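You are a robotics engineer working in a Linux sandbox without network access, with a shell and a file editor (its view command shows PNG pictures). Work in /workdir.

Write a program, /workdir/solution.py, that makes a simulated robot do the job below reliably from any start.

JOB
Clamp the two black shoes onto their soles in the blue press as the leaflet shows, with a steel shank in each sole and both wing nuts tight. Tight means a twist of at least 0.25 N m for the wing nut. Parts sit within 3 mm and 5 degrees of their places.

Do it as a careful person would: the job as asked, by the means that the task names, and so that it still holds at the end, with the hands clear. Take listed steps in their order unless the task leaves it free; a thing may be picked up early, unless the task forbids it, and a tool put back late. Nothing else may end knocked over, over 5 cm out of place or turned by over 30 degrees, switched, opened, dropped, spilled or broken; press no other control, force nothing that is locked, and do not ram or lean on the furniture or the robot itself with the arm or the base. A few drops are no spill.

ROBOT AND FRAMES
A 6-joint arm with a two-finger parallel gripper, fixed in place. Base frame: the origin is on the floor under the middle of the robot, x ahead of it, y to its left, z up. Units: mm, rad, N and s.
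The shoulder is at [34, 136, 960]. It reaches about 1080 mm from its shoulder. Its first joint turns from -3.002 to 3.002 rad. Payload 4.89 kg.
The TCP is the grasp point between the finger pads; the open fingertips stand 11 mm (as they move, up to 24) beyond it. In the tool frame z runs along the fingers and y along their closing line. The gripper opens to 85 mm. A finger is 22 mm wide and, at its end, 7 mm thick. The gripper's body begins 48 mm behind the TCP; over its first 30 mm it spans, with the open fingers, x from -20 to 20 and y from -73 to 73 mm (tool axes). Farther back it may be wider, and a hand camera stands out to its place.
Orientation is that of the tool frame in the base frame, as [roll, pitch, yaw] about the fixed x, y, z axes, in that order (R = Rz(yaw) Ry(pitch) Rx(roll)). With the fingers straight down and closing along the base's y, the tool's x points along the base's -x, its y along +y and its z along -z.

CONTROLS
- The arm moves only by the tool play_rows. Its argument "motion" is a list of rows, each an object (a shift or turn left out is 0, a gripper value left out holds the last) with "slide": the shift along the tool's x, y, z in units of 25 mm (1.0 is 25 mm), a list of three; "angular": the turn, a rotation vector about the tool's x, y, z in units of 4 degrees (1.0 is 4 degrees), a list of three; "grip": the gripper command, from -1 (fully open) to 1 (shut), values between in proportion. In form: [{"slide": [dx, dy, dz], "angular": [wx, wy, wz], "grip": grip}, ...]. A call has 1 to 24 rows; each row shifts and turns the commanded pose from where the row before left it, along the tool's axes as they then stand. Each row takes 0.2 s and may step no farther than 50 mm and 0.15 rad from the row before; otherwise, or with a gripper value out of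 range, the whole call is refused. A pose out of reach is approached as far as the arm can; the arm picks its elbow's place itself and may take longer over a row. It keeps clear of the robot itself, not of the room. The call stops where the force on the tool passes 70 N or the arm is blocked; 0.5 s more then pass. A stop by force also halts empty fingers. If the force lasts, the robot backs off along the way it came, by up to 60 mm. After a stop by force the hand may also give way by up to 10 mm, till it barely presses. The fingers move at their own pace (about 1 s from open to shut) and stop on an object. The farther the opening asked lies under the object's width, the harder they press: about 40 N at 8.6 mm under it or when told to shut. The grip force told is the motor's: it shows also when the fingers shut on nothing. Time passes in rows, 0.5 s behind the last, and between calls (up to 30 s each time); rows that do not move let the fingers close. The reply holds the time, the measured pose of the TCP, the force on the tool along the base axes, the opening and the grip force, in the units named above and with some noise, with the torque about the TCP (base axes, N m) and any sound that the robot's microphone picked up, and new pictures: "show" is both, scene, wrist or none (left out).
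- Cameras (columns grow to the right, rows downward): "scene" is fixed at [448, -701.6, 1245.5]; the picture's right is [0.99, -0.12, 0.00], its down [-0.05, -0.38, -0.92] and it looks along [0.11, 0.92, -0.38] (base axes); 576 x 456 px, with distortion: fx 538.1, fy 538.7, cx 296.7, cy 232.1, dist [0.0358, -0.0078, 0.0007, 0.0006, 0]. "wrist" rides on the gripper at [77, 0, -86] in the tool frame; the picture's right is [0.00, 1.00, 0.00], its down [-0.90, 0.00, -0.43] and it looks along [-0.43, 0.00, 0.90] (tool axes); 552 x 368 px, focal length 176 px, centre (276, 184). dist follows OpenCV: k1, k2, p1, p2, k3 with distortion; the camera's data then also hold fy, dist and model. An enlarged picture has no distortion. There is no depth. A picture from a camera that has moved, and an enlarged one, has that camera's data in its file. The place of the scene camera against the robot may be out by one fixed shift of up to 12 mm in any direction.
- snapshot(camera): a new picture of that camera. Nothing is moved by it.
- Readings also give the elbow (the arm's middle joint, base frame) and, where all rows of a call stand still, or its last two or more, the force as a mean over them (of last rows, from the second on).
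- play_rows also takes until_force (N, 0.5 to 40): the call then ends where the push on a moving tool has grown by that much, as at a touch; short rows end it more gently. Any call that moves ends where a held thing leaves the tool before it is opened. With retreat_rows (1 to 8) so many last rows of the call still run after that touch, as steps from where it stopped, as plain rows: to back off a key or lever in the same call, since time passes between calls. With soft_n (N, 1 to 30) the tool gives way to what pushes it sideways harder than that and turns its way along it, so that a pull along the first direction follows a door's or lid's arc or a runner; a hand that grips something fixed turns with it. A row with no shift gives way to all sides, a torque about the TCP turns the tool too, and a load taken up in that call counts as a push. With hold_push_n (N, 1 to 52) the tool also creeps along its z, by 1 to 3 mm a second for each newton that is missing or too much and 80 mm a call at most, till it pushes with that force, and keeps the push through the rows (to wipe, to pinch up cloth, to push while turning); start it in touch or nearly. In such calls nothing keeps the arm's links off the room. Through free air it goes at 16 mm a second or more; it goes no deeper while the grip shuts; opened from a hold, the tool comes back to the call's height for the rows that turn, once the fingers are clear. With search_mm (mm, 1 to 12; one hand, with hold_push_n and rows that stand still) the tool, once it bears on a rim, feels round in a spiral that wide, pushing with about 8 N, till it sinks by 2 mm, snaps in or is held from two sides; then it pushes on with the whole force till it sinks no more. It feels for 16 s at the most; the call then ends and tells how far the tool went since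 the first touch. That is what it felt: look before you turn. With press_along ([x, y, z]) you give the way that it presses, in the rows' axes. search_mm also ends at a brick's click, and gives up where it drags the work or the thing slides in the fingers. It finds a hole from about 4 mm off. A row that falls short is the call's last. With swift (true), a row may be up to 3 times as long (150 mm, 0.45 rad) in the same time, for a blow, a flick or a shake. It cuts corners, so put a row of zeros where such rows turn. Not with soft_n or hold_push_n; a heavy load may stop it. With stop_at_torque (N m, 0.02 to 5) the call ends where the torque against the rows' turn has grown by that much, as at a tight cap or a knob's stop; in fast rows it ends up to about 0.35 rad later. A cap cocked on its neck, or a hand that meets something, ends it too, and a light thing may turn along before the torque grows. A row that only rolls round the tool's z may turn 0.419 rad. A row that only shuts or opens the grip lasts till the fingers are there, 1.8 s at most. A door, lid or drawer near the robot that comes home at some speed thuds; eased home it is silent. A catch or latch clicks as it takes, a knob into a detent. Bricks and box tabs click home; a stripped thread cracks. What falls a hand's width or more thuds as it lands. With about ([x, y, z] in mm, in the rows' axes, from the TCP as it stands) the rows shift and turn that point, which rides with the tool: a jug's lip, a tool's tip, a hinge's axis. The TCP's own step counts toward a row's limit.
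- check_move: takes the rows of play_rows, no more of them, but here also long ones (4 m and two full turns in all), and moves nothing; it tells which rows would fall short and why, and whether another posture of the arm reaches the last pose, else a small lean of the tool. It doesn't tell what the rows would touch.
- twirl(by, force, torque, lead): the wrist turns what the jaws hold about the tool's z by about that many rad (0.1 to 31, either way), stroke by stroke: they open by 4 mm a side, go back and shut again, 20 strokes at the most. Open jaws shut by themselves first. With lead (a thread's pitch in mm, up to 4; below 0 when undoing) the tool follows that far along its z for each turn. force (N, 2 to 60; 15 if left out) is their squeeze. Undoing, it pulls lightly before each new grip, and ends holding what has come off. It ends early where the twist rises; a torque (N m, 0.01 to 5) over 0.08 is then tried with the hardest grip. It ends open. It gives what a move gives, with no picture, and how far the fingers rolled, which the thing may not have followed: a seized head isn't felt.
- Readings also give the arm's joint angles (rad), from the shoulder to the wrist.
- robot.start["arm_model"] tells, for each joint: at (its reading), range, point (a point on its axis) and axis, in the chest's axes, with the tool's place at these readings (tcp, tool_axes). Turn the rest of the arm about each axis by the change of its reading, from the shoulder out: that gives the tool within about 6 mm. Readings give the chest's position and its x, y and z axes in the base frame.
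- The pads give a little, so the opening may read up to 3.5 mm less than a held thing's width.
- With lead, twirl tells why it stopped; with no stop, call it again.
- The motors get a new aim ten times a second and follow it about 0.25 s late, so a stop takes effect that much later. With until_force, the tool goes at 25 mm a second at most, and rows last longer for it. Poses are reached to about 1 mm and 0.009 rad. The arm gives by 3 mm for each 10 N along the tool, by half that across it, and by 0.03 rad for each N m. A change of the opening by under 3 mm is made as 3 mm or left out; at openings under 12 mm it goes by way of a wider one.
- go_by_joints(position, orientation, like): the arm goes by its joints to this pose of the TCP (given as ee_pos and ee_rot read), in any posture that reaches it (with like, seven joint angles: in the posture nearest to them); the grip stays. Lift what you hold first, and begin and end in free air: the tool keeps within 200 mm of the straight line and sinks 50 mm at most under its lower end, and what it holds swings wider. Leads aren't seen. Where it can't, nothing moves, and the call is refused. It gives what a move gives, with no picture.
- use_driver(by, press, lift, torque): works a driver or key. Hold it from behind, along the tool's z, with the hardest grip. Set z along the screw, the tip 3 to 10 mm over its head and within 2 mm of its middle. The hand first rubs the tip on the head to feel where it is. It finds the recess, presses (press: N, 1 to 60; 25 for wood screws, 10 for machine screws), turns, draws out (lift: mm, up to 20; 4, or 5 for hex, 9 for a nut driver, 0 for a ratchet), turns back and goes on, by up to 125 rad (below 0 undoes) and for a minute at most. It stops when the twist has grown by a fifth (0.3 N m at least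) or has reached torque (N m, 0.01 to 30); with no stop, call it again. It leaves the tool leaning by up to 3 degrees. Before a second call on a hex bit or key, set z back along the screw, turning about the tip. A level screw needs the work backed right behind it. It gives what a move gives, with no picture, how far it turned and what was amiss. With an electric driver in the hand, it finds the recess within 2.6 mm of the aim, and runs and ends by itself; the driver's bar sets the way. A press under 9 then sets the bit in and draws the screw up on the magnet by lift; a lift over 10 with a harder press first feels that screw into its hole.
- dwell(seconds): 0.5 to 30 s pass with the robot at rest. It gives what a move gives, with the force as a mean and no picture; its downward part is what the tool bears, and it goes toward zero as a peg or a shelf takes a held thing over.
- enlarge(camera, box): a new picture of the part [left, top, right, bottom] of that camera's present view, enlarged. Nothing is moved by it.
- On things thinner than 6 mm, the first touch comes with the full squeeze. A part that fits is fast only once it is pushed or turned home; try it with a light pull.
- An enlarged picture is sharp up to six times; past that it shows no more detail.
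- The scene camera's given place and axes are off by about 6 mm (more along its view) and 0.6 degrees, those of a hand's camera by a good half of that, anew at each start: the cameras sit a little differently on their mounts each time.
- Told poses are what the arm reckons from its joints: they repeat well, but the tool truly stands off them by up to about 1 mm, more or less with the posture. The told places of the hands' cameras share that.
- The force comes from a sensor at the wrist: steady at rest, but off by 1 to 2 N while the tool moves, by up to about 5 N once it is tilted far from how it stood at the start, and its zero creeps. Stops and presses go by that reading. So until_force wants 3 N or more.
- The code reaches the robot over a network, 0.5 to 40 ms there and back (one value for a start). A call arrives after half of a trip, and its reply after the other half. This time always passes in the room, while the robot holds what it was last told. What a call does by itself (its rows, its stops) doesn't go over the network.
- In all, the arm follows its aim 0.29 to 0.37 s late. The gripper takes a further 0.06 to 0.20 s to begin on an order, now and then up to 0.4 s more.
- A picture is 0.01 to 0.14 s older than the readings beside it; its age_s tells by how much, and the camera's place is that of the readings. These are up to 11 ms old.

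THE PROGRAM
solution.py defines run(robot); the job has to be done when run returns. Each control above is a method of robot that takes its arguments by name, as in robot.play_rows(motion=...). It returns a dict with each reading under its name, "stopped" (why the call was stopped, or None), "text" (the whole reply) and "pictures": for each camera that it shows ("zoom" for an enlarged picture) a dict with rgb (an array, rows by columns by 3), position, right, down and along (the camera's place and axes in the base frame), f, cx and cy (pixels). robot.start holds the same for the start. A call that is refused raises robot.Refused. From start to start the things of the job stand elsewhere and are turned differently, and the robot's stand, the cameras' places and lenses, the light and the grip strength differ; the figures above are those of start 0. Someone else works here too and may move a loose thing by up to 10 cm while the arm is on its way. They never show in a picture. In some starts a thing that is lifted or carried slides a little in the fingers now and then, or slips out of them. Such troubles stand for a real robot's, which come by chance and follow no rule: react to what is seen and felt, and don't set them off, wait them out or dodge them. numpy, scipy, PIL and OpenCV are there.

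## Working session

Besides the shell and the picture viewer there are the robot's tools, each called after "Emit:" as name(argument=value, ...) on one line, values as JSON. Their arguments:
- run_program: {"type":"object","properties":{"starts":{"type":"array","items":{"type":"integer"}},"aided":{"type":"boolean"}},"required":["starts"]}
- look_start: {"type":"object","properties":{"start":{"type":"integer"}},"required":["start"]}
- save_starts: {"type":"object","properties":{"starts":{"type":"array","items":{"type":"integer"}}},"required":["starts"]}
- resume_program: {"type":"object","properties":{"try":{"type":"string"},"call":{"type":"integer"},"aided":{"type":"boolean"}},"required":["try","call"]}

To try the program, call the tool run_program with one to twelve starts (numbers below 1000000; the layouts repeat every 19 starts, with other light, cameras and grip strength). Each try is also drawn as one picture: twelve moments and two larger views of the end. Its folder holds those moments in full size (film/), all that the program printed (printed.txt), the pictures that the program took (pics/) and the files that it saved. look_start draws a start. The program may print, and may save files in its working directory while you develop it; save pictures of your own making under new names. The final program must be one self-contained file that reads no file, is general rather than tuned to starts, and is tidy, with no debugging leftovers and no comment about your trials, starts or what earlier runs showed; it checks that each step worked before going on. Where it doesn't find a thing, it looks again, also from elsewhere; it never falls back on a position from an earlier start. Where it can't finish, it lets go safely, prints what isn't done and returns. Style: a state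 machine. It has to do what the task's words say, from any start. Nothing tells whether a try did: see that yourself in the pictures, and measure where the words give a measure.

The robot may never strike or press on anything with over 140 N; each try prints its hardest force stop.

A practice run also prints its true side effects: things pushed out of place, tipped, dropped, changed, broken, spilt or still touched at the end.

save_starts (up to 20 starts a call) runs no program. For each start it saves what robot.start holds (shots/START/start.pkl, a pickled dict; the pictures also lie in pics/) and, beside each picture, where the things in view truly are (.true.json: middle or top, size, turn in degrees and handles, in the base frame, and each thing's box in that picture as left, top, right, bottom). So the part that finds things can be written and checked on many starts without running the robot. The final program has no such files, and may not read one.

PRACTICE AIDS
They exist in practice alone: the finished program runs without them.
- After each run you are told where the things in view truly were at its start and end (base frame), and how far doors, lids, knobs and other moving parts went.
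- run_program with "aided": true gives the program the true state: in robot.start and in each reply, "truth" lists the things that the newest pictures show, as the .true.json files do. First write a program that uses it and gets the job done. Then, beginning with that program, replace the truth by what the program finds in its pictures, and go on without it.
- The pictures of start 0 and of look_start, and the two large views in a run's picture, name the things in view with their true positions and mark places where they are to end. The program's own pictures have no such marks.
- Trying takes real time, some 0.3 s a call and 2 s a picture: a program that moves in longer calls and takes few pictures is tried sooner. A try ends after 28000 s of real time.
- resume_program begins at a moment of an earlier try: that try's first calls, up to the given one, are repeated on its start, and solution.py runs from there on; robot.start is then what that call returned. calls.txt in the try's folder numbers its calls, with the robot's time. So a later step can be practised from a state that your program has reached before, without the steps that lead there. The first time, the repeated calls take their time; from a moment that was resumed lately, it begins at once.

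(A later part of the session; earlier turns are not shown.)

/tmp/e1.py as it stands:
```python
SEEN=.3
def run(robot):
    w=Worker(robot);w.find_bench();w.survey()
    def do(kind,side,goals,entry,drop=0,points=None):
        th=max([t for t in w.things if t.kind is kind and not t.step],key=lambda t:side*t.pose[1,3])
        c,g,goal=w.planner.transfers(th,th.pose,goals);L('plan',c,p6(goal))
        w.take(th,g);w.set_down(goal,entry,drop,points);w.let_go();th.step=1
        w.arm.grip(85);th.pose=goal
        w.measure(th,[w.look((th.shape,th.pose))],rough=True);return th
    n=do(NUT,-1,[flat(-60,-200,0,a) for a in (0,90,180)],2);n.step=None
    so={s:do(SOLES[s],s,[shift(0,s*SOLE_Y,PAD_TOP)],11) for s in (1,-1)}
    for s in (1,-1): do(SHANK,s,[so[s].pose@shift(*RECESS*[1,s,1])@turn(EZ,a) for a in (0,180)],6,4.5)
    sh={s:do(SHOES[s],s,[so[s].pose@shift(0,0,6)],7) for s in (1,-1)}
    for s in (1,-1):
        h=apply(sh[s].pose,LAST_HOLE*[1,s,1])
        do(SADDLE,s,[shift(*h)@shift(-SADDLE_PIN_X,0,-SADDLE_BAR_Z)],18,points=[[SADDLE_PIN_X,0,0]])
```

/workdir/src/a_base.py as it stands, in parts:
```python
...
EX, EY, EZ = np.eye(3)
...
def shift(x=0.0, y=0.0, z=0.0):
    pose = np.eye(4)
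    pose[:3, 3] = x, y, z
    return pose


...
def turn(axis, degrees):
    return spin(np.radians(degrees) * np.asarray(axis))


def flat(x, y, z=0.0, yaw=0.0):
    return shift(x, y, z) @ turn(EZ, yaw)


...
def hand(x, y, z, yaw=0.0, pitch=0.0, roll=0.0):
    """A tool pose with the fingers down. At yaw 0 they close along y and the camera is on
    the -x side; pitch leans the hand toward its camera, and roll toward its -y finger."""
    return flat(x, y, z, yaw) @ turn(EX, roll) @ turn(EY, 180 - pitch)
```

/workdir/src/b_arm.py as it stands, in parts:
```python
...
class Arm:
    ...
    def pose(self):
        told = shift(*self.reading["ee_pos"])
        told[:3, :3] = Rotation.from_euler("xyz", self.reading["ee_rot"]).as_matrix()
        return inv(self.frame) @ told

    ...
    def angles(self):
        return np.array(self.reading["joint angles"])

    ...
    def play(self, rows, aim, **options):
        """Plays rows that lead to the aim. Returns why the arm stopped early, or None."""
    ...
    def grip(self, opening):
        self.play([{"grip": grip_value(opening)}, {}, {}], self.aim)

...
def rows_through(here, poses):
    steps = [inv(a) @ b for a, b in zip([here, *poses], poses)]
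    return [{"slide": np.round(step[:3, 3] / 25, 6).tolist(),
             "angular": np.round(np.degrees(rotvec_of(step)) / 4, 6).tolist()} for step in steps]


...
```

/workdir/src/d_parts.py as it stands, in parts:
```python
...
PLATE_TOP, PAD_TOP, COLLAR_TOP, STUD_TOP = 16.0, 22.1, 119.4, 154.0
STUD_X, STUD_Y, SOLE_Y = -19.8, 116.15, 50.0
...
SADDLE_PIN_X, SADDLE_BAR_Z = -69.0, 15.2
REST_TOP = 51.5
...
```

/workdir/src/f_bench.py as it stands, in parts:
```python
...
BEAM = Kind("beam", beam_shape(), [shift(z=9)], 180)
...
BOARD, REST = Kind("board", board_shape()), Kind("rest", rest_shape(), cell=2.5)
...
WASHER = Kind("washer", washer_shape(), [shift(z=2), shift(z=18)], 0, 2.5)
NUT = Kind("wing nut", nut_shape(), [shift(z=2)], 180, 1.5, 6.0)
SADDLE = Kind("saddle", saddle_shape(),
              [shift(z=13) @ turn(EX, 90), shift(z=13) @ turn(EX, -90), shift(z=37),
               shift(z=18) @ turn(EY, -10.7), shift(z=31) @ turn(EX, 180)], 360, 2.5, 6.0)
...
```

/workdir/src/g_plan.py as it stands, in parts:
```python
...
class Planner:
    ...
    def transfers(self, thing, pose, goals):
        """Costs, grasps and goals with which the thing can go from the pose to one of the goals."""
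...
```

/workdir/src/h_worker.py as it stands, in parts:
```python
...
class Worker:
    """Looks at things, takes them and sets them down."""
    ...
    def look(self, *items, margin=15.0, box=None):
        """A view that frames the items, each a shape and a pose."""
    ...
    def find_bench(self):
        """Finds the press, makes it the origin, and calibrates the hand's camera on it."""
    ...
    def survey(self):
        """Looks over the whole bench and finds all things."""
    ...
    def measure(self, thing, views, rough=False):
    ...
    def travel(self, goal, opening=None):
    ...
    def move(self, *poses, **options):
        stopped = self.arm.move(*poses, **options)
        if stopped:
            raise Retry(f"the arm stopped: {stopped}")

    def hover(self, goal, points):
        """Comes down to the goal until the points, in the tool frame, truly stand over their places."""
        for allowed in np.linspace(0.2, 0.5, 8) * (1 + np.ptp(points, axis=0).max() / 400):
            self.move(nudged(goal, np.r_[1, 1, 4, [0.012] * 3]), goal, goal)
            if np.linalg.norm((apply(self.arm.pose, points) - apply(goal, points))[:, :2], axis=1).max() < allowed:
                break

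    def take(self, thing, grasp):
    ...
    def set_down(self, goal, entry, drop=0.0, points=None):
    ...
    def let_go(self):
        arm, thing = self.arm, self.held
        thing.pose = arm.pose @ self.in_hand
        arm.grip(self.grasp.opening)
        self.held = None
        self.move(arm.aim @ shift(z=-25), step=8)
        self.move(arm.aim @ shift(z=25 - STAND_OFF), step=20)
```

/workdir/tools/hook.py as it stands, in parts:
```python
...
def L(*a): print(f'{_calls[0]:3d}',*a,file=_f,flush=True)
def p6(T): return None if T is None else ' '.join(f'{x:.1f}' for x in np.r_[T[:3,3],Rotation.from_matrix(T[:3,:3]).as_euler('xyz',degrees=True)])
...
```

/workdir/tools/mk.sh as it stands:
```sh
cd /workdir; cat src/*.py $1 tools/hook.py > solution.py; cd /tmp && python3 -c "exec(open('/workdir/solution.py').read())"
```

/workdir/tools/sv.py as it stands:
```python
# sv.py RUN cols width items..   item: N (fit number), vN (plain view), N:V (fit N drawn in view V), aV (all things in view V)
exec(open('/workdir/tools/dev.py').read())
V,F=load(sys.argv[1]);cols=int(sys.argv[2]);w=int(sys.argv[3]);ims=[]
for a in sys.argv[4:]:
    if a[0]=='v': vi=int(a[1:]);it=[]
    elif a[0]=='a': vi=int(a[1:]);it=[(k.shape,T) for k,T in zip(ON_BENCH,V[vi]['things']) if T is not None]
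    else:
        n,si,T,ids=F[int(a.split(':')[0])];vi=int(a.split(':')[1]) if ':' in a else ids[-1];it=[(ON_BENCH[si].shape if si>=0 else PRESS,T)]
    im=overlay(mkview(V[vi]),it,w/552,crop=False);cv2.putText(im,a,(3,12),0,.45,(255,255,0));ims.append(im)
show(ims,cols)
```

```bash
cd /workdir && sed -n '/TAKE shank/,$p' runs/018*/log.txt | grep -v 'ff 0.[01] F.*\] $' | cut -c1-150
```

```text
129 TAKE shank -99.0 391.0 18.9 0.5 0.0 89.9 tool -98.9 366.0 41.9 0.5 0.0 89.9 w 12.6 cpu 37
132   #48 settle shank v [31] -99.3 391.0 18.6 0.0 0.0 90.0 s=0.90 | err [-0.3 -0.5  0.9] 0.1 tilt 0
136   #49 settle shank v [32] -99.3 390.8 18.5 -0.0 -0.0 90.0 s=0.90 | err [-0.3 -0.7  0.8] 0.1 tilt 0
139   #50 settle shank v [33] -99.1 390.7 18.5 -0.0 -0.0 90.0 s=0.84 | err [-0.2 -0.8  0.7] 0.1 tilt 0
140    play  -99.3 365.9 41.6 -0.0 0.0 90.0 w 12.5 ff 38.7 F [0.3 0.7 0.7] M [-0.13, 0.05, 0.03] 
143   #51 held -0.9 -0.2 2.5 0.0 -1.1 -0.1 | shank v [34] -99.4 392.3 46.5 -0.0 -1.1 90.1 s=0.82 | err [-0.4  0.7 -1.2] 0.2 tilt 0
146   #52 held -1.2 -0.1 3.1 0.1 -1.5 -0.2 | shank v [35] -29.8 52.8 38.6 -0.3 -0.4 -0.4 s=0.76 | err [ 0.9  0.1 -2.2] 0.7 tilt 1
149   #53 held -1.1 -0.1 3.0 0.1 -1.4 -0.1 | shank v [36] -29.8 53.2 33.3 0.1 -0.1 -0.6 s=0.77 | err [ 1.6 -0.3 -1.4] 0.5 tilt 1
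150    play {'until_force': 4} -55.8 53.6 55.7 0.2 1.3 -0.7 w 12.5 ff 38.7 F [-0.5  0.8  0.1] M [-0.11, -0.06, 0.04] 
152   #54 held -1.0 -0.1 2.9 0.1 -1.4 -0.1 | shank v [37] -30.0 53.3 30.0 0.1 -0.0 -0.6 s=0.77 | err [ 1.4 -0.2 -1.8] 0.5 tilt 1
158   #56 settle shank v [38] -32.0 53.2 27.6 0.4 2.2 -0.6 s=0.90 | err [-0.6 -0.2  0.8] 0.4 tilt 2
158 plan 9.64737630452347 -30.0 -53.7 30.5 -0.0 -0.0 -179.4
158 TAKE shank -114.8 -229.3 18.8 0.7 0.3 90.2 tool -114.6 -204.2 41.6 -0.7 -0.3 -89.8 w 12.6 cpu 39
161   #58 settle shank v [39] -114.4 -228.8 18.5 0.0 0.0 90.2 s=0.91 | err [0.6 0.5 0.8] 0.3 tilt 0
165   #59 settle shank v [40] -114.5 -228.9 18.5 0.0 0.0 90.2 s=0.91 | err [0.5 0.5 0.8] 0.3 tilt 0
168   #60 settle shank v [41] -114.6 -228.9 18.6 0.0 -0.0 90.2 s=0.92 | err [0.5 0.4 0.8] 0.3 tilt 0
169    play  -114.4 -204.6 41.3 0.2 0.3 -89.5 w 12.5 ff 38.7 F [-0.4  1.1  1. ] M [-0.15, -0.06, 0.03] 
172   #61 held -0.3 -0.0 1.5 0.2 -1.5 -0.2 | shank v [42] -114.5 -229.5 47.4 0.0 1.2 90.7 s=0.74 | err [-0.1 -0.9 -1.3] -0.3 tilt 1
175   #62 held -0.8 -0.1 2.5 0.3 -1.9 -0.3 | shank v [43] -28.6 -53.8 39.3 -0.2 0.5 -179.6 s=0.76 | err [ 0.8 -0.5 -1.5] 0.5 tilt 1
182   #63 held -1.0 -0.1 2.9 0.3 -2.0 -0.3 | shank v [44] -29.6 -53.6 33.2 0.1 -0.1 -179.4 s=0.77 | err [ 1.1 -0.3 -1.5] 0.7 tilt 2
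183    play {'until_force': 4} -55.4 -53.9 56.1 0.2 2.0 0.4 w 12.5 ff 39.2 F [-0.9  0.8  0.9] M [-0.12, -0.12, 0.04] 
185   #64 held -1.0 -0.1 3.0 0.4 -2.1 -0.3 | shank v [45] -29.6 -53.7 30.1 0.1 -0.0 -179.3 s=0.78 | err [ 1.1 -0.4 -1.6] 0.7 tilt 2
191   #66 settle shank v [46] -32.1 -53.5 27.9 0.3 -2.4 -179.6 s=0.90 | err [-1.3 -0.2  1.2] 0.5 tilt 2
191 plan 23.530096022521025 0.7 49.6 28.3 0.0 0.0 -0.3
191 TAKE shoe 90.3 370.4 0.4 0.7 -0.0 -0.7 tool 47.7 372.5 39.2 0.8 -24.1 3.5 w 50 cpu 41
194   #68 settle shoe v [47] 90.4 369.7 -0.5 -0.0 0.0 -0.7 s=0.66 | err [ 0.6 -0.2  0.2] 0.3 tilt 0
198   #69 settle shoe v [48] 90.2 369.8 -0.3 -0.0 0.0 -0.7 s=0.58 | err [ 0.5 -0.1  0.4] 0.4 tilt 0
199    play {'until_force': 8} 47.5 372.5 38.8 0.3 -24.2 3.7 w 65.9 ff 0.2 F [0.3 2.  0.4] M [-0.24, 0.1, -0.07] 
201   #70 settle shoe v [49] 90.2 369.8 -0.2 -0.0 0.0 -0.7 s=0.59 | err [ 0.4 -0.1  0.5] 0.4 tilt 0
202    play  47.4 372.4 38.1 0.3 -24.2 3.7 w 48.8 ff 38.0 F [0.2 1.8 1.4] M [-0.2, -0.21, -0.09] 
205   #71 held -0.5 -0.1 -0.0 0.5 0.4 -0.3 | shoe v [50] 90.6 369.3 29.6 -0.4 0.4 -0.7 s=0.56 | err [0.3 0.4 0.3] 0.4 tilt 0
208   #72 held -0.6 -0.8 -0.5 0.8 -0.3 0.6 | shoe v [51] 0.9 47.4 45.1 0.1 -0.8 -1.5 s=0.56 | err [-0.  -1.7  0.8] -0.5 tilt 0
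218   #73 held -0.6 -0.9 -0.5 0.9 -0.1 0.5 | shoe v [52] 0.0 48.9 37.4 -0.1 0.2 -0.5 s=0.54 | err [-0.3 -1.5  1.1] -1.4 tilt 1
219    play {'until_force': 4} -42.6 51.9 69.1 0.6 -24.1 4.4 w 48.8 ff 37.4 F [ 0.6  1.6 -2.8] M [-0.18, 0.21, -0.02] stopped in row 6: dF as much as 
221   #74 held -0.7 -0.9 -0.4 1.0 -0.1 0.6 | shoe v [53] 0.8 48.7 31.3 0.0 -0.0 -0.2 s=0.52 | err [ 0.4 -1.7  0.9] -1.2 tilt 1
227   #76 settle shoe v [54] -0.2 50.2 29.8 -0.4 1.1 0.8 s=0.65 | err [0.1 0.1 0.5] -0.1 tilt 1
227 plan 23.818999382565778 0.4 -50.0 28.5 0.0 0.0 0.6
227 TAKE shoe 66.0 -370.3 0.4 0.0 -0.1 -1.2 tool 23.3 -371.5 39.1 0.0 -24.1 -5.7 w 50 cpu 43
230   #77 polish shoe v [55] 65.8 -370.0 -0.6 0.3 0.1 -1.3 s=0.59 | err [ 0.1 -0.2  0.1] -0.3 tilt 0
230   #78 settle shoe v [55] 65.9 -370.2 -0.5 0.0 0.0 -1.2 s=0.58 | err [ 0.1 -0.2  0.2] -0.2 tilt 0
234   #79 settle shoe v [56] 65.8 -370.4 -0.4 0.0 0.0 -1.4 s=0.55 | err [ 0.1 -0.5  0.3] -0.4 tilt 0
237   #80 settle shoe v [57] 65.9 -370.4 -0.3 0.0 0.0 -1.4 s=0.56 | err [ 0.1 -0.5  0.3] -0.4 tilt 0
238    play  23.0 -371.5 38.8 -0.2 -24.0 -5.8 w 48.8 ff 37.3 F [-0.2  1.6  1.2] M [-0.21, 0.24, 0.03] 
241   #81 held -0.3 0.9 0.2 -0.7 -0.5 -0.5 | shoe v [58] 66.5 -368.6 30.3 0.2 -0.2 -0.6 s=0.59 | err [0.6 1.3 1. ] 0.4 tilt 0
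244   #82 held -0.1 0.9 0.3 -1.0 -0.2 -0.3 | shoe v [59] 0.2 -49.3 43.6 0.6 0.1 0.6 s=0.63 | err [-0.   1.4  0.3] 0.6 tilt 0
247   #83 held -0.1 1.0 0.3 -1.1 -0.2 -0.4 | shoe v [60] 0.5 -49.8 37.8 0.2 -0.1 0.7 s=0.60 | err [0.1 1.1 0.5] 0.7 tilt 0
248    play {'until_force': 4} -42.0 -53.4 70.5 -0.7 -24.3 -4.2 w 48.8 ff 38.1 F [ 0.1  1.8 -2.3] M [-0.2, 0.16, -0.01] stopped in row 6: dF as much a
250   #84 held -0.2 1.0 0.4 -1.1 -0.2 -0.4 | shoe v [61] 0.6 -50.1 32.0 0.1 -0.2 0.7 s=0.60 | err [0.2 0.8 0.7] 0.7 tilt 1
256   #86 settle shoe v [62] -0.1 -51.8 30.4 -1.8 0.6 -0.1 s=0.62 | err [-0.7 -0.3  0.1] -0.0 tilt 2
256 plan 2.4360437749558854 -1.8 49.8 91.0 0.0 0.0 0.0
256 TAKE saddle 72.8 489.2 37.8 0.8 0.0 7.4 tool 72.8 488.7 75.2 0.8 0.0 7.4 w 23.8 cpu 46
259   #88 settle saddle v [63] 72.5 491.5 36.8 4.8 -0.3 7.6 s=0.77 | err [-0.5  1.9  0.1] -0.4 tilt 0
263   #89 settle saddle v [64] 72.6 488.9 37.0 0.0 -0.0 7.5 s=0.80 | err [-0.4 -0.7  0.3] -0.5 tilt 0
266   #90 settle saddle v [65] 72.6 488.9 37.0 -0.0 -0.0 7.5 s=0.79 | err [-0.3 -0.7  0.3] -0.5 tilt 0
267    play  73.2 489.0 74.7 -0.1 -0.1 7.5 w 24.2 ff 38.5 F [-0.3  0.9  1. ] M [-0.14, -0.03, 0.05] 
270   #91 held 0.6 -0.2 0.8 -0.1 -0.3 -0.0 | saddle v [66] 72.5 488.9 66.3 0.0 -0.3 7.5 s=0.76 | err [-0.5 -0.7 -0.4] -0.5 tilt 0
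273   #92 held 0.5 -0.0 0.9 -0.1 -0.2 -0.1 | saddle v [67] -2.3 50.0 116.6 0.1 0.3 0.3 s=0.74 | err [ 0.1  0.1 -0.1] 0.3 tilt 1
280   #93 held 0.5 -0.1 0.9 -0.1 -0.3 -0.1 | saddle v [68] -1.3 49.9 111.2 0.2 0.1 0.1 s=0.82 | err [-0.4  0.  -0.6] 0.1 tilt 1
281    play {'until_force': 4} -0.3 49.3 142.0 0.1 0.4 -0.0 w 24.2 ff 39.1 F [0.4 0.6 0.1] M [-0.07, -0.06, 0.03] stopped in row 6: dF as much as was 
283   #94 held 0.5 -0.1 0.9 -0.1 -0.2 -0.1 | saddle v [69] -1.4 50.2 103.8 0.2 0.3 0.1 s=0.75 | err [-0.5  0.3 -0.9] 0.1 tilt 1
289   #96 settle saddle v [70] -0.4 50.4 87.7 0.0 -0.0 1.3 s=0.79 | err [-0.1 -0.2 -2.1] 0.4 tilt 1
289 plan inf None
289                                           ~~~~~~~~~~~~~~^~~~~
ValueError: matmul: Input operand 1 does not have enough dimensions (has 0, gufunc core with signature (n?,k),(k,m?)->(n?,m?) requires 1)

289 plan 7.632862888069019 -19.8 0.0 128.4 0.0 0.0 -90.0
289 TAKE beam -5.6 176.0 9.3 0.4 -0.1 -0.0 tool -41.8 175.9 29.1 0.4 -15.1 -0.2 w 28 cpu 47
292   #98 settle beam v [71] -5.7 176.1 8.7 0.0 -0.0 0.0 s=0.91 | err [-0.6  0.3 -0.1] 0.1 tilt 0
296   #99 settle beam v [72] -5.7 176.0 8.9 0.0 -0.0 -0.0 s=0.90 | err [-0.6  0.3  0. ] 0.0 tilt 0
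299   #100 settle beam v [73] -5.6 176.0 8.9 0.0 -0.0 -0.0 s=0.82 | err [-0.5  0.2  0.1] 0.0 tilt 0
300    play  -41.4 175.6 28.6 -0.1 -15.1 -0.2 w 28.1 ff 38.9 F [-0.2  2.2  0.9] M [-0.2, 0.33, 0.02] 
303   #101 held 0.6 -0.1 -0.2 -0.1 0.1 -0.1 | beam v [74] -6.7 175.5 38.3 0.0 0.2 -0.1 s=0.65 | err [-0.2 -0.3  0.4] -0.1 tilt 0
306   #102 held 0.5 -0.1 -0.0 -0.1 0.0 -0.0 | beam v [75] -19.1 -0.2 171.7 0.3 0.0 -89.7 s=0.75 | err [-0.4  0.  -0.2] 0.4 tilt 0
313   #103 held 0.5 -0.1 -0.0 -0.2 0.0 -0.0 | beam v [76] -19.6 0.1 166.6 -0.1 -0.1 -90.1 s=0.75 | err [-0.2 -0.3  0.7] -0.0 tilt 0
314    play {'until_force': 4} -19.7 35.6 149.9 -0.2 -15.1 -90.1 w 28.1 ff 38.2 F [-0.3  0.4 -1.5] M [0.1, -0.03, 0.03] stopped in row 20: dF as much 
316   #104 held 0.6 -0.1 0.4 -0.2 0.1 -0.0 | beam v [77] -19.8 -0.0 129.6 -0.0 -0.0 -90.1 s=0.75 | err [ 0.3  0.3 -0.2] 0.0 tilt 0
320    play  -19.4 53.5 217.2 -0.2 -15.1 -90.1 w 85.0 ff 0.2 F [-0.4  0.8 -0.3] M [-0.15, -0.06, 0.02] 
322   #106 settle beam v [78] -19.4 -1.1 128.9 -0.0 0.0 -90.1 s=0.86 | err [ 0.7 -0.9  0. ] -0.0 tilt 1
322 plan 3.9922822265158064 -19.8 116.2 141.4 0.0 0.0 -30.0
322 TAKE washer -99.2 307.1 19.1 -0.1 0.0 -0.0 tool -99.2 307.1 40.6 -0.1 0.1 30.0 w 27 cpu 50
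325   #108 settle washer v [79] -99.0 307.2 17.7 0.0 -0.0 -0.0 s=0.83 | err [ 0.   0.6 -0.1] 0.0 tilt 0
329   #109 settle washer v [80] -99.2 307.1 18.4 0.0 -0.0 -0.0 s=0.81 | err [-0.2  0.4  0.6] 0.0 tilt 0
332   #110 settle washer v [81] -99.2 307.1 18.1 0.0 -0.0 -0.0 s=0.81 | err [-0.1  0.4  0.3] 0.0 tilt 0
333    play  -99.2 307.1 40.6 -0.0 -0.2 30.2 w 24.6 ff 39.1 F [-0.3  0.8  0.9] M [-0.09, -0.05, 0.02] 
336   #111 held 0.6 -0.0 0.1 -0.1 0.2 0.3 | washer v [82] -100.0 306.8 48.5 0.0 0.1 -0.2 s=0.79 | err [-0.2 -0.6  0.7] -0.0 tilt 0
339   #112 held 0.6 -0.0 -0.1 -0.1 0.4 0.5 | washer v [83] -20.0 115.9 163.9 -0.1 0.2 -30.3 s=0.78 | err [-0.7 -0.5  1.1] 0.0 tilt 0
346   #113 held 0.7 -0.1 -0.2 -0.2 0.5 0.6 | washer v [84] -20.3 116.1 158.5 -0.1 -0.1 -30.2 s=0.73 | err [-1.  -0.3  1.6] -0.0 tilt 0
347    play {'until_force': 4} -19.6 116.1 163.6 -0.3 -0.5 0.4 w 24.6 ff 38.5 F [-0.9  0.9  0.5] M [-0.14, -0.13, 0.04] 
349   #114 held 0.7 -0.1 -0.2 -0.2 0.6 0.7 | washer v [85] -20.3 116.0 142.5 -0.2 0.0 -30.3 s=0.69 | err [-1.  -0.4  1.6] -0.0 tilt 0
355   #116 settle washer v [86] -19.1 115.7 139.0 0.0 0.0 -30.0 s=0.75 | err [ 0.2 -0.7  0.2] -0.0 tilt 1
355 plan 3.912824154686314 -19.8 -116.2 141.4 0.0 0.0 30.0
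355 TAKE washer -114.5 -313.3 19.3 -0.1 -0.1 0.0 tool -114.5 -313.3 40.7 0.0 -0.1 -60.0 w 27 cpu 52
358   #118 settle washer v [87] -114.2 -313.3 18.2 -0.0 -0.0 -0.0 s=0.83 | err [0.3 0.1 0.4] 0.0 tilt 0
362   #119 settle washer v [88] -114.3 -313.3 18.1 -0.0 -0.0 -0.0 s=0.77 | err [0.2 0.2 0.3] 0.0 tilt 0
365   #120 settle washer v [89] -114.4 -313.2 18.3 -0.0 -0.0 -0.0 s=0.79 | err [0.1 0.3 0.5] 0.0 tilt 0
366    play  -114.4 -312.8 39.3 -0.2 -0.2 -59.9 w 24.6 ff 38.9 F [-0.5  0.7  1.1] M [-0.08, -0.08, 0.03] 
369   #121 held 0.0 -0.1 -1.7 -0.3 0.5 0.3 | washer v [90] -114.4 -312.7 49.6 0.3 0.1 -0.2 s=0.76 | err [0.1 0.8 0.8] 0.0 tilt 0
372   #122 held 0.2 -0.1 -2.0 -0.3 0.8 0.6 | washer v [91] -19.9 -116.2 163.7 0.6 0.2 29.6 s=0.77 | err [-1.1  0.1  1.9] -0.0 tilt 0
382   #123 held 0.2 -0.1 -2.0 -0.4 0.9 0.8 | washer v [92] -20.2 -116.9 157.4 -0.0 0.3 29.9 s=0.73 | err [-1.4  0.8  1.6] 0.0 tilt 0
383    play {'until_force': 4} -19.9 -116.5 174.7 -0.6 -0.8 -29.3 w 24.6 ff 38.7 F [-0.6  1.3  1.8] M [-0.11, -0.04, 0.02] stopped in row 3: dF as muc
385   #124 held 0.2 -0.1 -2.1 -0.4 0.9 1.0 | washer v [93] -20.1 -116.7 155.4 -0.0 0.2 29.7 s=0.74 | err [-0.6  0.2  1.6] 0.0 tilt 0
391   #126 settle washer v [94] -20.0 -115.4 137.9 0.0 0.0 30.0 s=0.89 | err [-0.5  0.2  0.1] -0.0 tilt 1
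391 cpu 53
```

```bash
cd /workdir
cp /tmp/e.py /tmp/e1.py; cat > /tmp/e.py <<'E'
SEEN=.3
def run(robot):
    w=Worker(robot);w.find_bench();w.survey();arm=w.arm
    def get(kind,side): return max([t for t in w.things if t.kind is kind and not t.step],key=lambda t:side*t.pose[1,3])
    def do(kind,side,goals,entry,drop=0,points=None,stay=False):
        th=get(kind,side)
        c,g,goal=w.planner.transfers(th,th.pose,[shift(z=drop)@g for g in goals]);L('plan',c,p6(goal));goal=shift(z=-drop)@goal
        w.take(th,g);w.set_down(goal,entry,drop,points);th.step=1
        if stay: return th
        w.let_go()
        w.arm.grip(85);th.pose=goal
        w.measure(th,[w.look((th.shape,th.pose))],rough=True);return th
    rest=get(REST,-1)
    goals=[rest.pose@turn(EZ,a)@shift(0,s*11.9,REST_TOP)@turn(EX,-45*s)@shift(0,-s*11.9,-SADDLE_BAR_Z) for a in (0,180) for s in (1,-1)]
    try:
        th=do(SADDLE,-1,goals,3,stay=True)
        for o in (25,35,45,55,70): arm.grip(o)
        w.held=None;w.move(arm.aim@shift(z=-70),step=15);arm.grip(85)
        th.pose=rest.pose@shift(z=37)
        for p in (hand(0,0,150),hand(0,0,150,90),hand(0,0,150,-90),hand(0,0,150,180)):
            try: w.travel(rest.pose@p)
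            except Retry: continue
            v=w.look((th.shape,th.pose),(rest.shape,rest.pose));w.measure(th,[v],True);w.measure(rest,[v])
    except Exception: L(traceback.format_exc()[-200:])
    do(BEAM,1,[flat(STUD_X,0,COLLAR_TOP+9,a) for a in (90,-90)],STUD_TOP-COLLAR_TOP+1)
    do(WASHER,1,[flat(STUD_X,STUD_Y,COLLAR_TOP+18,a) for a in range(0,360,30)],18,4)
    th=do(NUT,1,[flat(STUD_X,STUD_Y,STUD_TOP-3,a) for a in (120,300)],4,stay=True)
    def twist(deg,lead=0,**k):
        n=int(np.ceil(abs(deg)/23));P=[arm.aim@turn(EZ,deg*(i+1)/n)@shift(z=lead*deg/360*(i+1)/n) for i in range(n)]
        r=arm.play(rows_through(arm.aim,P),P[-1],**k);L('j6',arm.angles[-1]);return r
    twist(180,hold_push_n=5,stop_at_torque=.3)
    A=arm.aim
    arm.move(A@shift(z=-4),step=1,until_force=6)
    arm.move(A,step=1,until_force=4)
    for k in range(26):
        arm.grip(58)
        if k%4==0:
            th.pose=arm.pose@w.in_hand;w.measure(th,[w.look((th.shape,th.pose))])
        twist(-180);arm.grip(0)
        if twist(180,1.5,stop_at_torque=.35): break
    arm.play([{}]*4,arm.aim,show='none')
    for k in range(6): twist(3);arm.play([{}]*3,arm.aim,show='none')
    arm.grip(58);th.pose=arm.pose@w.in_hand;w.measure(th,[w.look((th.shape,th.pose))],True)
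    w.move(arm.aim@shift(z=-70))
E
bash tools/mk.sh /tmp/e.py
```

```text
(no output)
```

Emit:
run_program(starts=[16], aided=true)

```text
start 16: the program ran to its end; ended at 391 s after 240 calls; force stops 0; side effects: none; picture: runs/019_start16/film.png
truly, at the start (base frame, mm): left gum cup sole middle [306.0, 581.0, 746.0], turned 45.0 degrees; left black shoe without sole middle [244.0, 678.0, 777.0], turned 44.0 degrees; press saddle middle [147.0, 751.0, 777.0], turned 53.0 degrees; steel shank middle [95.0, 560.0, 759.0], turned -45.0 degrees; press washer middle [155.0, 500.0, 759.0], turned -45.0 degrees; right gum cup sole middle [670.0, 217.0, 746.0], turned 45.0 degrees; right black shoe without sole middle [750.0, 139.0, 777.0], turned 44.0 degrees; press saddle middle [909.0, 128.0, 752.0], turned 31.0 degrees; steel shank middle [523.0, 110.0, 759.0], turned -45.0 degrees; press washer middle [583.0, 51.0, 759.0], turned -45.0 degrees; press beam middle [314.0, 474.0, 749.0], turned 45.0 degrees; wing nut middle [73.0, 512.0, 751.0], turned -57.0 degrees; wing nut middle [652.0, 137.0, 751.0], turned -135.0 degrees; right hardware board middle [570.0, 64.0, 752.0], turned -45.0 degrees; leaflet middle [603.0, 514.0, 873.0], turned -45.0 degrees
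truly, at the end (base frame, mm): left gum cup sole middle [306.0, 581.0, 746.0], turned 45.0 degrees; left black shoe without sole middle [244.0, 678.0, 777.0], turned 44.0 degrees; press saddle middle [147.0, 751.0, 777.0], turned 53.0 degrees; steel shank middle [95.0, 560.0, 759.0], turned -45.0 degrees; press washer middle [347.0, 422.0, 878.0], turned -67.0 degrees; right gum cup sole middle [670.0, 217.0, 746.0], turned 45.0 degrees; right black shoe without sole middle [750.0, 139.0, 777.0], turned 44.0 degrees; press saddle middle [780.0, 62.0, 777.0], turned -135.0 degrees; steel shank middle [523.0, 110.0, 759.0], turned -45.0 degrees; press washer middle [583.0, 51.0, 759.0], turned -45.0 degrees; press beam middle [428.0, 339.0, 868.0], turned -45.0 degrees; wing nut middle [346.0, 422.0, 891.0], turned 134.0 degrees; wing nut middle [652.0, 137.0, 751.0], turned -135.0 degrees; leaflet middle [603.0, 514.0, 873.0], turned -45.0 degrees; left hardware board middle [142.0, 513.0, 752.0], turned -45.0 degrees; left saddle rest middle [148.0, 752.0, 766.0], turned 53.0 degrees
truly, parts that move: far heel flap of the upper turns from 110 (shut) to 0 (open) degrees: -0 at the start, -0 to -0 on the way, -0 at the end; heel end flap of the upper turns from 110 (shut) to 0 (open) degrees: -0 at the start, -0 to -0 on the way, -0 at the end
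```

```bash
cd /workdir && tail -n +18 runs/019*/log.txt | sed '/TAKE beam/,/TAKE wing/d'| grep -v 'w 5[78].* ff 0.[01] F.*\] $' | grep -v j6 | cut -c1-180
```

```text
 34 plan 6.34920535722324 31.9 -455.2 49.9 45.0 0.1 -179.9
 34 TAKE saddle 169.8 -489.3 12.0 89.9 -0.6 -13.4 tool 183.7 -516.3 28.7 -0.1 -0.6 -13.4 w 15.8 cpu 31
 38   #18 settle saddle v [7] 169.9 -489.3 12.4 90.0 -0.0 -13.5 s=0.82 | err [-0.7  0.3  0.6] 0.5 tilt 90
 39    play  183.3 -516.9 98.5 -0.1 -0.4 -13.3 w 28.5 ff 0.1 F [0.2 1.3 0.3] M [-0.19, 0.04, 0.02] 
 42   #19 settle saddle v [8] 170.1 -489.4 12.1 90.0 -0.0 -13.5 s=0.80 | err [-0.5  0.2  0.3] 0.5 tilt 90
 43    play {'until_force': 8} 184.4 -517.0 27.8 -0.3 0.1 -13.3 w 28.5 ff 0.1 F [-0.3  0.3  0.6] M [-0.05, -0.05, 0.04] 
 45   #20 settle saddle v [9] 170.1 -489.4 12.0 90.0 -0.0 -13.5 s=0.80 | err [-0.5  0.2  0.3] 0.5 tilt 90
 46    play  184.3 -517.1 27.8 0.2 0.3 -13.7 w 16.0 ff 38.9 F [0.  0.3 0.3] M [-0.06, 0.03, 0.0] 
 49   #21 held 1.0 -0.0 -0.1 0.2 -1.0 -0.1 | saddle v [10] 169.5 -489.9 41.3 89.9 -0.7 -13.6 s=0.71 | err [-1.1 -0.3 -0.5] 0.4 tilt 90
 53   #22 held 0.1 0.2 -0.3 0.1 0.0 -0.2 | saddle v [11] 31.7 -455.8 61.3 45.1 0.9 179.4 s=0.63 | err [-0.3 -0.1  0.6] -0.6 tilt 45
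 59   #23 held 0.2 0.0 -0.3 0.1 -0.1 -0.1 | saddle v [12] 32.1 -455.1 55.5 45.0 0.2 179.9 s=0.64 | err [-0.6 -0.   0.8] -0.0 tilt 45
 60    play {'until_force': 4} 11.7 -450.1 77.9 -44.9 0.2 179.8 w 16.0 ff 38.7 F [-0.4  0.8  1.4] M [-0.17, -0.08, -0.01] stopped in row 4: dF as much as was asked; the commanded p
 62   #24 held 0.3 -0.0 -0.3 0.0 -0.2 -0.1 | saddle v [13] 32.1 -454.9 50.1 45.1 0.1 180.0 s=0.63 | err [-0.6  0.1  0.4] 0.0 tilt 45
 63    play  11.7 -450.1 77.9 -44.9 0.2 179.8 w 25.0 ff 0.1 F [-0.4  1.1  1.1] M [-0.21, -0.05, 0.01] 
 64    play  11.7 -450.1 77.8 -44.9 0.2 179.8 w 34.7 ff 0.1 F [-0.4  1.1  1. ] M [-0.26, -0.06, 0.01] 
 65    play  11.7 -450.1 77.8 -44.9 0.2 179.8 w 44.9 ff 0.3 F [-0.4  1.1  1. ] M [-0.25, -0.04, 0.02] 
 66    play  11.7 -450.1 77.8 -44.9 0.2 179.8 w 55.0 ff 0.1 F [-0.4  1.1  1.2] M [-0.19, -0.08, 0.0] 
 67    play  11.7 -450.1 77.8 -44.9 0.2 179.8 w 69.8 ff 0.0 F [-0.4  1.2  1.2] M [-0.18, -0.04, 0.02] 
 69    play  11.9 -499.5 127.2 -44.8 0.2 179.9 w 84.6 ff 0.0 F [-0.9  1.   1.1] M [-0.2, -0.07, -0.03] 
 69 RETRY no clear way
 69 RETRY no clear way
 72   #26 settle saddle v [14] 31.9 -445.0 36.2 0.0 -0.0 180.0 s=0.71 | err [-0.8  0.  -0.5] 0.0 tilt 0
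 72   #27 settle rest v [14] 32.0 -448.0 0.6 0.0 0.0 0.1 s=0.52 | err [-0.7 -0.1  0.6] 0.2 tilt 0
 75   #29 settle saddle v [15] 32.4 -444.7 37.0 -0.0 -0.0 0.2 s=0.70 | err [-0.3  0.3  0.3] -179.8 tilt 0
 75   #30 settle rest v [15] 31.8 -447.6 0.7 -0.0 0.0 0.1 s=0.45 | err [-0.9  0.3  0.7] 0.2 tilt 0
 75 plan 7.627171285493565 -19.8 0.0 128.4 0.0 0.0 -90.0
139   #52 settle wing nut v [32] -148.8 372.1 1.3 -0.7 0.2 78.6 s=0.75 | err [-0.5 -1.1  1.5] 0.7 tilt 0
140    play  -148.0 371.5 101.5 0.1 -0.3 78.3 w 31.2 ff 0.0 F [ 0.5  1.1 -0. ] M [-0.11, 0.08, 0.03] 
143   #53 settle wing nut v [33] -149.1 372.4 0.8 -0.0 -0.0 78.6 s=0.69 | err [-0.7 -0.8  1. ] 0.7 tilt 0
144    play {'until_force': 8} -149.0 372.7 31.8 0.2 0.0 78.9 w 31.2 ff 0.0 F [-0.2  0.4  0.3] M [-0.06, -0.04, 0.03] 
146   #54 settle wing nut v [34] -149.1 372.3 0.9 -0.0 -0.0 78.7 s=0.70 | err [-0.7 -0.9  1.1] 0.7 tilt 0
147    play  -149.0 372.7 32.0 0.1 -0.1 78.9 w 20.3 ff 38.6 F [-0.5  0.4  0.3] M [-0.07, -0.1, 0.03] 
150   #55 held 0.2 -0.0 1.1 0.1 -0.9 -0.0 | wing nut v [35] -149.0 373.1 30.3 0.1 -1.0 78.9 s=0.67 | err [-0.7 -0.3  0.4] 1.0 tilt 0
153   #56 held 0.2 -0.0 1.3 0.1 -1.3 0.2 | wing nut v [36] -19.9 115.4 163.4 0.1 -0.4 -60.1 s=0.64 | err [-0.8  0.4 -0.4] -0.1 tilt 1
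163   #57 held 0.3 -0.0 1.1 0.0 -1.4 0.4 | wing nut v [37] -19.9 115.4 156.7 0.2 0.0 -60.1 s=0.60 | err [-0.7  0.4 -0.1] -0.1 tilt 1
164    play {'until_force': 4} -19.5 115.9 181.2 0.3 1.4 -59.7 w 20.3 ff 39.0 F [0.1 1.1 1. ] M [-0.06, -0.05, 0.02] stopped in row 5: dF as much as was asked; the commanded pose n
166   #58 held 1.0 -0.0 1.4 0.1 -2.8 0.3 | wing nut v [38] -19.5 116.2 149.0 0.3 -1.4 -60.0 s=0.58 | err [-0.5 -0.   0.2] -0.0 tilt 0
167    play {'hold_push_n': 5, 'stop_at_torque': 0.3} -19.0 115.6 180.4 -1.1 -0.4 179.1 w 20.3 ff 39.0 F [1.4 4.9 4.6] M [-0.15, -0.06, 0.07]  out of reach, approached as far as th
168    play {'until_force': 6} -19.0 115.6 180.4 -1.2 -0.3 179.0 w 20.3 ff 39.3 F [ 3.   5.2 -0.1] M [-0.14, -0.07, 0.01] stopped in row 5: dF as much as was asked; the commanded p
169    play {'until_force': 4} -19.0 115.5 180.4 -1.2 -0.6 179.2 w 20.3 ff 38.6 F [ 3.1  5.7 -0. ] M [-0.17, -0.14, -0.01] 
172   #59 settle wing nut v [39] -18.5 116.0 149.1 -0.0 -0.0 179.6 s=0.65 | err [ 0.7 -0.5  1.3] 0.7 tilt 0
174    play  -20.0 115.5 180.4 1.2 1.0 -0.8 w 20.3 ff 38.9 F [-0.4  1.4  0.2] M [-0.12, -0.08, 0.0] 
175    play {'stop_at_torque': 0.35} -18.5 115.9 179.6 -1.2 -0.1 179.2 w 20.3 ff 38.7 F [4.7 5.1 0.1] M [-0.11, -0.19, 0.05] 
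178    play  -19.4 115.7 179.8 1.2 0.5 -0.8 w 20.3 ff 39.0 F [0.4 1.4 0.3] M [-0.03, 0.07, 0.04] 
179    play {'stop_at_torque': 0.35} -18.8 115.5 179.2 -1.2 -0.6 179.2 w 20.3 ff 38.8 F [ 2.6  3.7 -0.3] M [0.07, -0.08, 0.05] 
182    play  -20.0 115.4 179.1 1.3 0.6 -1.0 w 20.3 ff 39.0 F [-0.3  1.3  0.2] M [0.01, -0.04, 0.03] 
183    play {'stop_at_torque': 0.35} -19.3 115.6 182.6 -1.4 -0.5 179.5 w 4.3 ff 35.4 F [-0.9  5.  11.8] M [-0.05, -0.21, 0.05] 
186    play  -19.8 115.6 177.9 1.2 0.7 -1.0 w 20.3 ff 38.6 F [-0.9  1.5 -0.2] M [-0.08, -0.13, 0.04] 
187    play {'stop_at_torque': 0.35} -18.8 115.7 177.2 -1.3 -0.3 179.4 w 20.3 ff 39.0 F [4.9 5.3 0.3] M [-0.11, -0.16, 0.06] 
190   #60 settle wing nut v [40] -18.5 116.2 145.8 -0.0 -0.0 -179.1 s=0.65 | err [ 0.7 -0.3  1. ] 0.9 tilt 0
192    play  -20.0 115.5 177.3 1.1 0.8 -0.8 w 20.3 ff 38.8 F [-0.2  1.3  0.5] M [-0.02, -0.02, 0.04] 
193    play {'stop_at_torque': 0.35} -18.8 115.5 176.4 -1.4 -0.4 179.1 w 20.3 ff 39.1 F [5.6 5.4 0.5] M [-0.04, -0.13, 0.06] 
196    play  -19.6 115.7 176.5 1.0 0.5 -0.8 w 20.3 ff 38.5 F [-0.5  1.9  0.3] M [-0.1, -0.08, 0.04] 
197    play {'stop_at_torque': 0.35} -19.1 115.7 175.8 -1.1 -0.6 179.2 w 20.3 ff 38.9 F [2.8 4.5 0.3] M [-0.09, -0.18, 0.06] 
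200    play  -20.0 115.5 176.0 1.4 0.8 -0.8 w 20.3 ff 38.9 F [-0.5  0.3  0.6] M [0.03, -0.08, 0.01] 
201    play {'stop_at_torque': 0.35} -19.1 115.8 180.3 -1.3 -0.1 179.1 w 4.3 ff 35.4 F [-0.5  4.3 11.3] M [-0.06, -0.14, 0.06] 
204    play  -19.9 115.6 175.0 1.2 0.6 -1.0 w 20.3 ff 38.4 F [-0.2  1.6  0.6] M [-0.12, -0.02, 0.04] 
205    play {'stop_at_torque': 0.35} -18.6 115.4 174.3 -1.2 -0.4 179.1 w 20.3 ff 38.3 F [ 5.7  5.9 -0.1] M [-0.13, -0.22, 0.06] 
208   #61 settle wing nut v [41] -18.4 115.9 142.8 0.0 -0.0 179.1 s=0.67 | err [ 0.8 -0.5  1. ] 0.1 tilt 0
210    play  -19.4 115.4 174.6 1.1 0.7 -1.1 w 20.3 ff 38.9 F [-0.5  1.3  0.6] M [-0.0, -0.08, 0.04] 
211    play {'stop_at_torque': 0.35} -19.2 115.6 178.2 -1.4 -0.4 179.4 w 4.3 ff 35.8 F [ 0.6  3.7 10.9] M [0.09, -0.09, 0.06] 
214    play  -19.6 115.6 173.3 1.2 0.9 -1.0 w 20.3 ff 38.9 F [-0.4  1.3  0.1] M [-0.04, -0.06, 0.03] 
215    play {'stop_at_torque': 0.35} -18.6 115.4 172.8 -1.4 -0.7 179.1 w 20.3 ff 38.4 F [ 2.3  4.2 -0. ] M [-0.09, -0.2, -0.02] 
218    play  -19.8 115.7 172.6 1.0 0.5 -1.0 w 20.3 ff 38.7 F [-0.2  1.8  0.9] M [-0.11, -0.02, 0.05] 
219    play {'stop_at_torque': 0.35} -18.6 115.6 171.9 -1.1 -0.5 179.1 w 20.3 ff 38.7 F [ 2.2  4.6 -0. ] M [-0.11, -0.23, 0.07] 
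222    play  -19.8 115.8 171.7 1.2 0.6 -1.0 w 20.3 ff 38.6 F [-0.3  2.1  0.1] M [-0.22, -0.06, 0.04] 
223    play {'stop_at_torque': 0.35} -19.3 115.7 171.5 -0.8 0.8 -109.2 w 19.1 ff 38.5 F [-0.8  0.1  0.3] M [-0.1, -0.1, -0.43] stopped in row 7: the torque grew by the amount asked
224    play {'show': 'none'} -19.3 115.8 171.5 -0.8 0.8 -109.0 w 19.1 ff 38.9 F [-0.7 -0.4  0.5] M [-0.12, -0.2, -0.27] 
226    play {'show': 'none'} -19.4 115.7 171.6 -0.8 0.8 -111.1 w 19.1 ff 39.0 F [-0.4  1.2  0.7] M [-0.11, 0.06, 0.03] 
228    play {'show': 'none'} -19.4 115.7 171.6 -0.7 0.8 -114.1 w 18.7 ff 38.2 F [-0.2  0.9  0.5] M [-0.04, 0.06, 0.2] 
230    play {'show': 'none'} -19.3 115.7 171.6 -0.7 0.8 -116.5 w 19.1 ff 39.1 F [0.  0.7 0.3] M [0.03, -0.0, 0.28] 
232    play {'show': 'none'} -19.3 115.8 171.6 -1.1 0.5 -119.7 w 19.5 ff 39.3 F [0.  1.1 0.2] M [-0.21, -0.2, 0.33] 
234    play {'show': 'none'} -19.3 115.8 171.6 -1.0 0.5 -122.7 w 19.5 ff 39.3 F [-0.5  1.   0.8] M [-0.23, -0.18, 0.32] 
236    play {'show': 'none'} -19.3 115.7 171.6 -0.9 0.5 -125.4 w 19.9 ff 39.1 F [-0.4  0.   0.6] M [-0.02, -0.05, 0.39] 
239   #62 polish wing nut v [42] -19.1 116.3 140.3 0.5 -1.8 -103.4 s=0.45 | err [0.1 0.2 0.5] -12.3 tilt 0
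239   #63 settle wing nut v [42] -18.9 117.0 141.0 0.0 -0.0 -103.5 s=0.45 | err [0.3 0.6 1.2] -12.5 tilt 0
240 cpu 40
```

```bash
cd /workdir
python3 tools/sv.py 019 3 620 18 20 23 v14 29 27 52 54 v42
```

```text
(no output)
```

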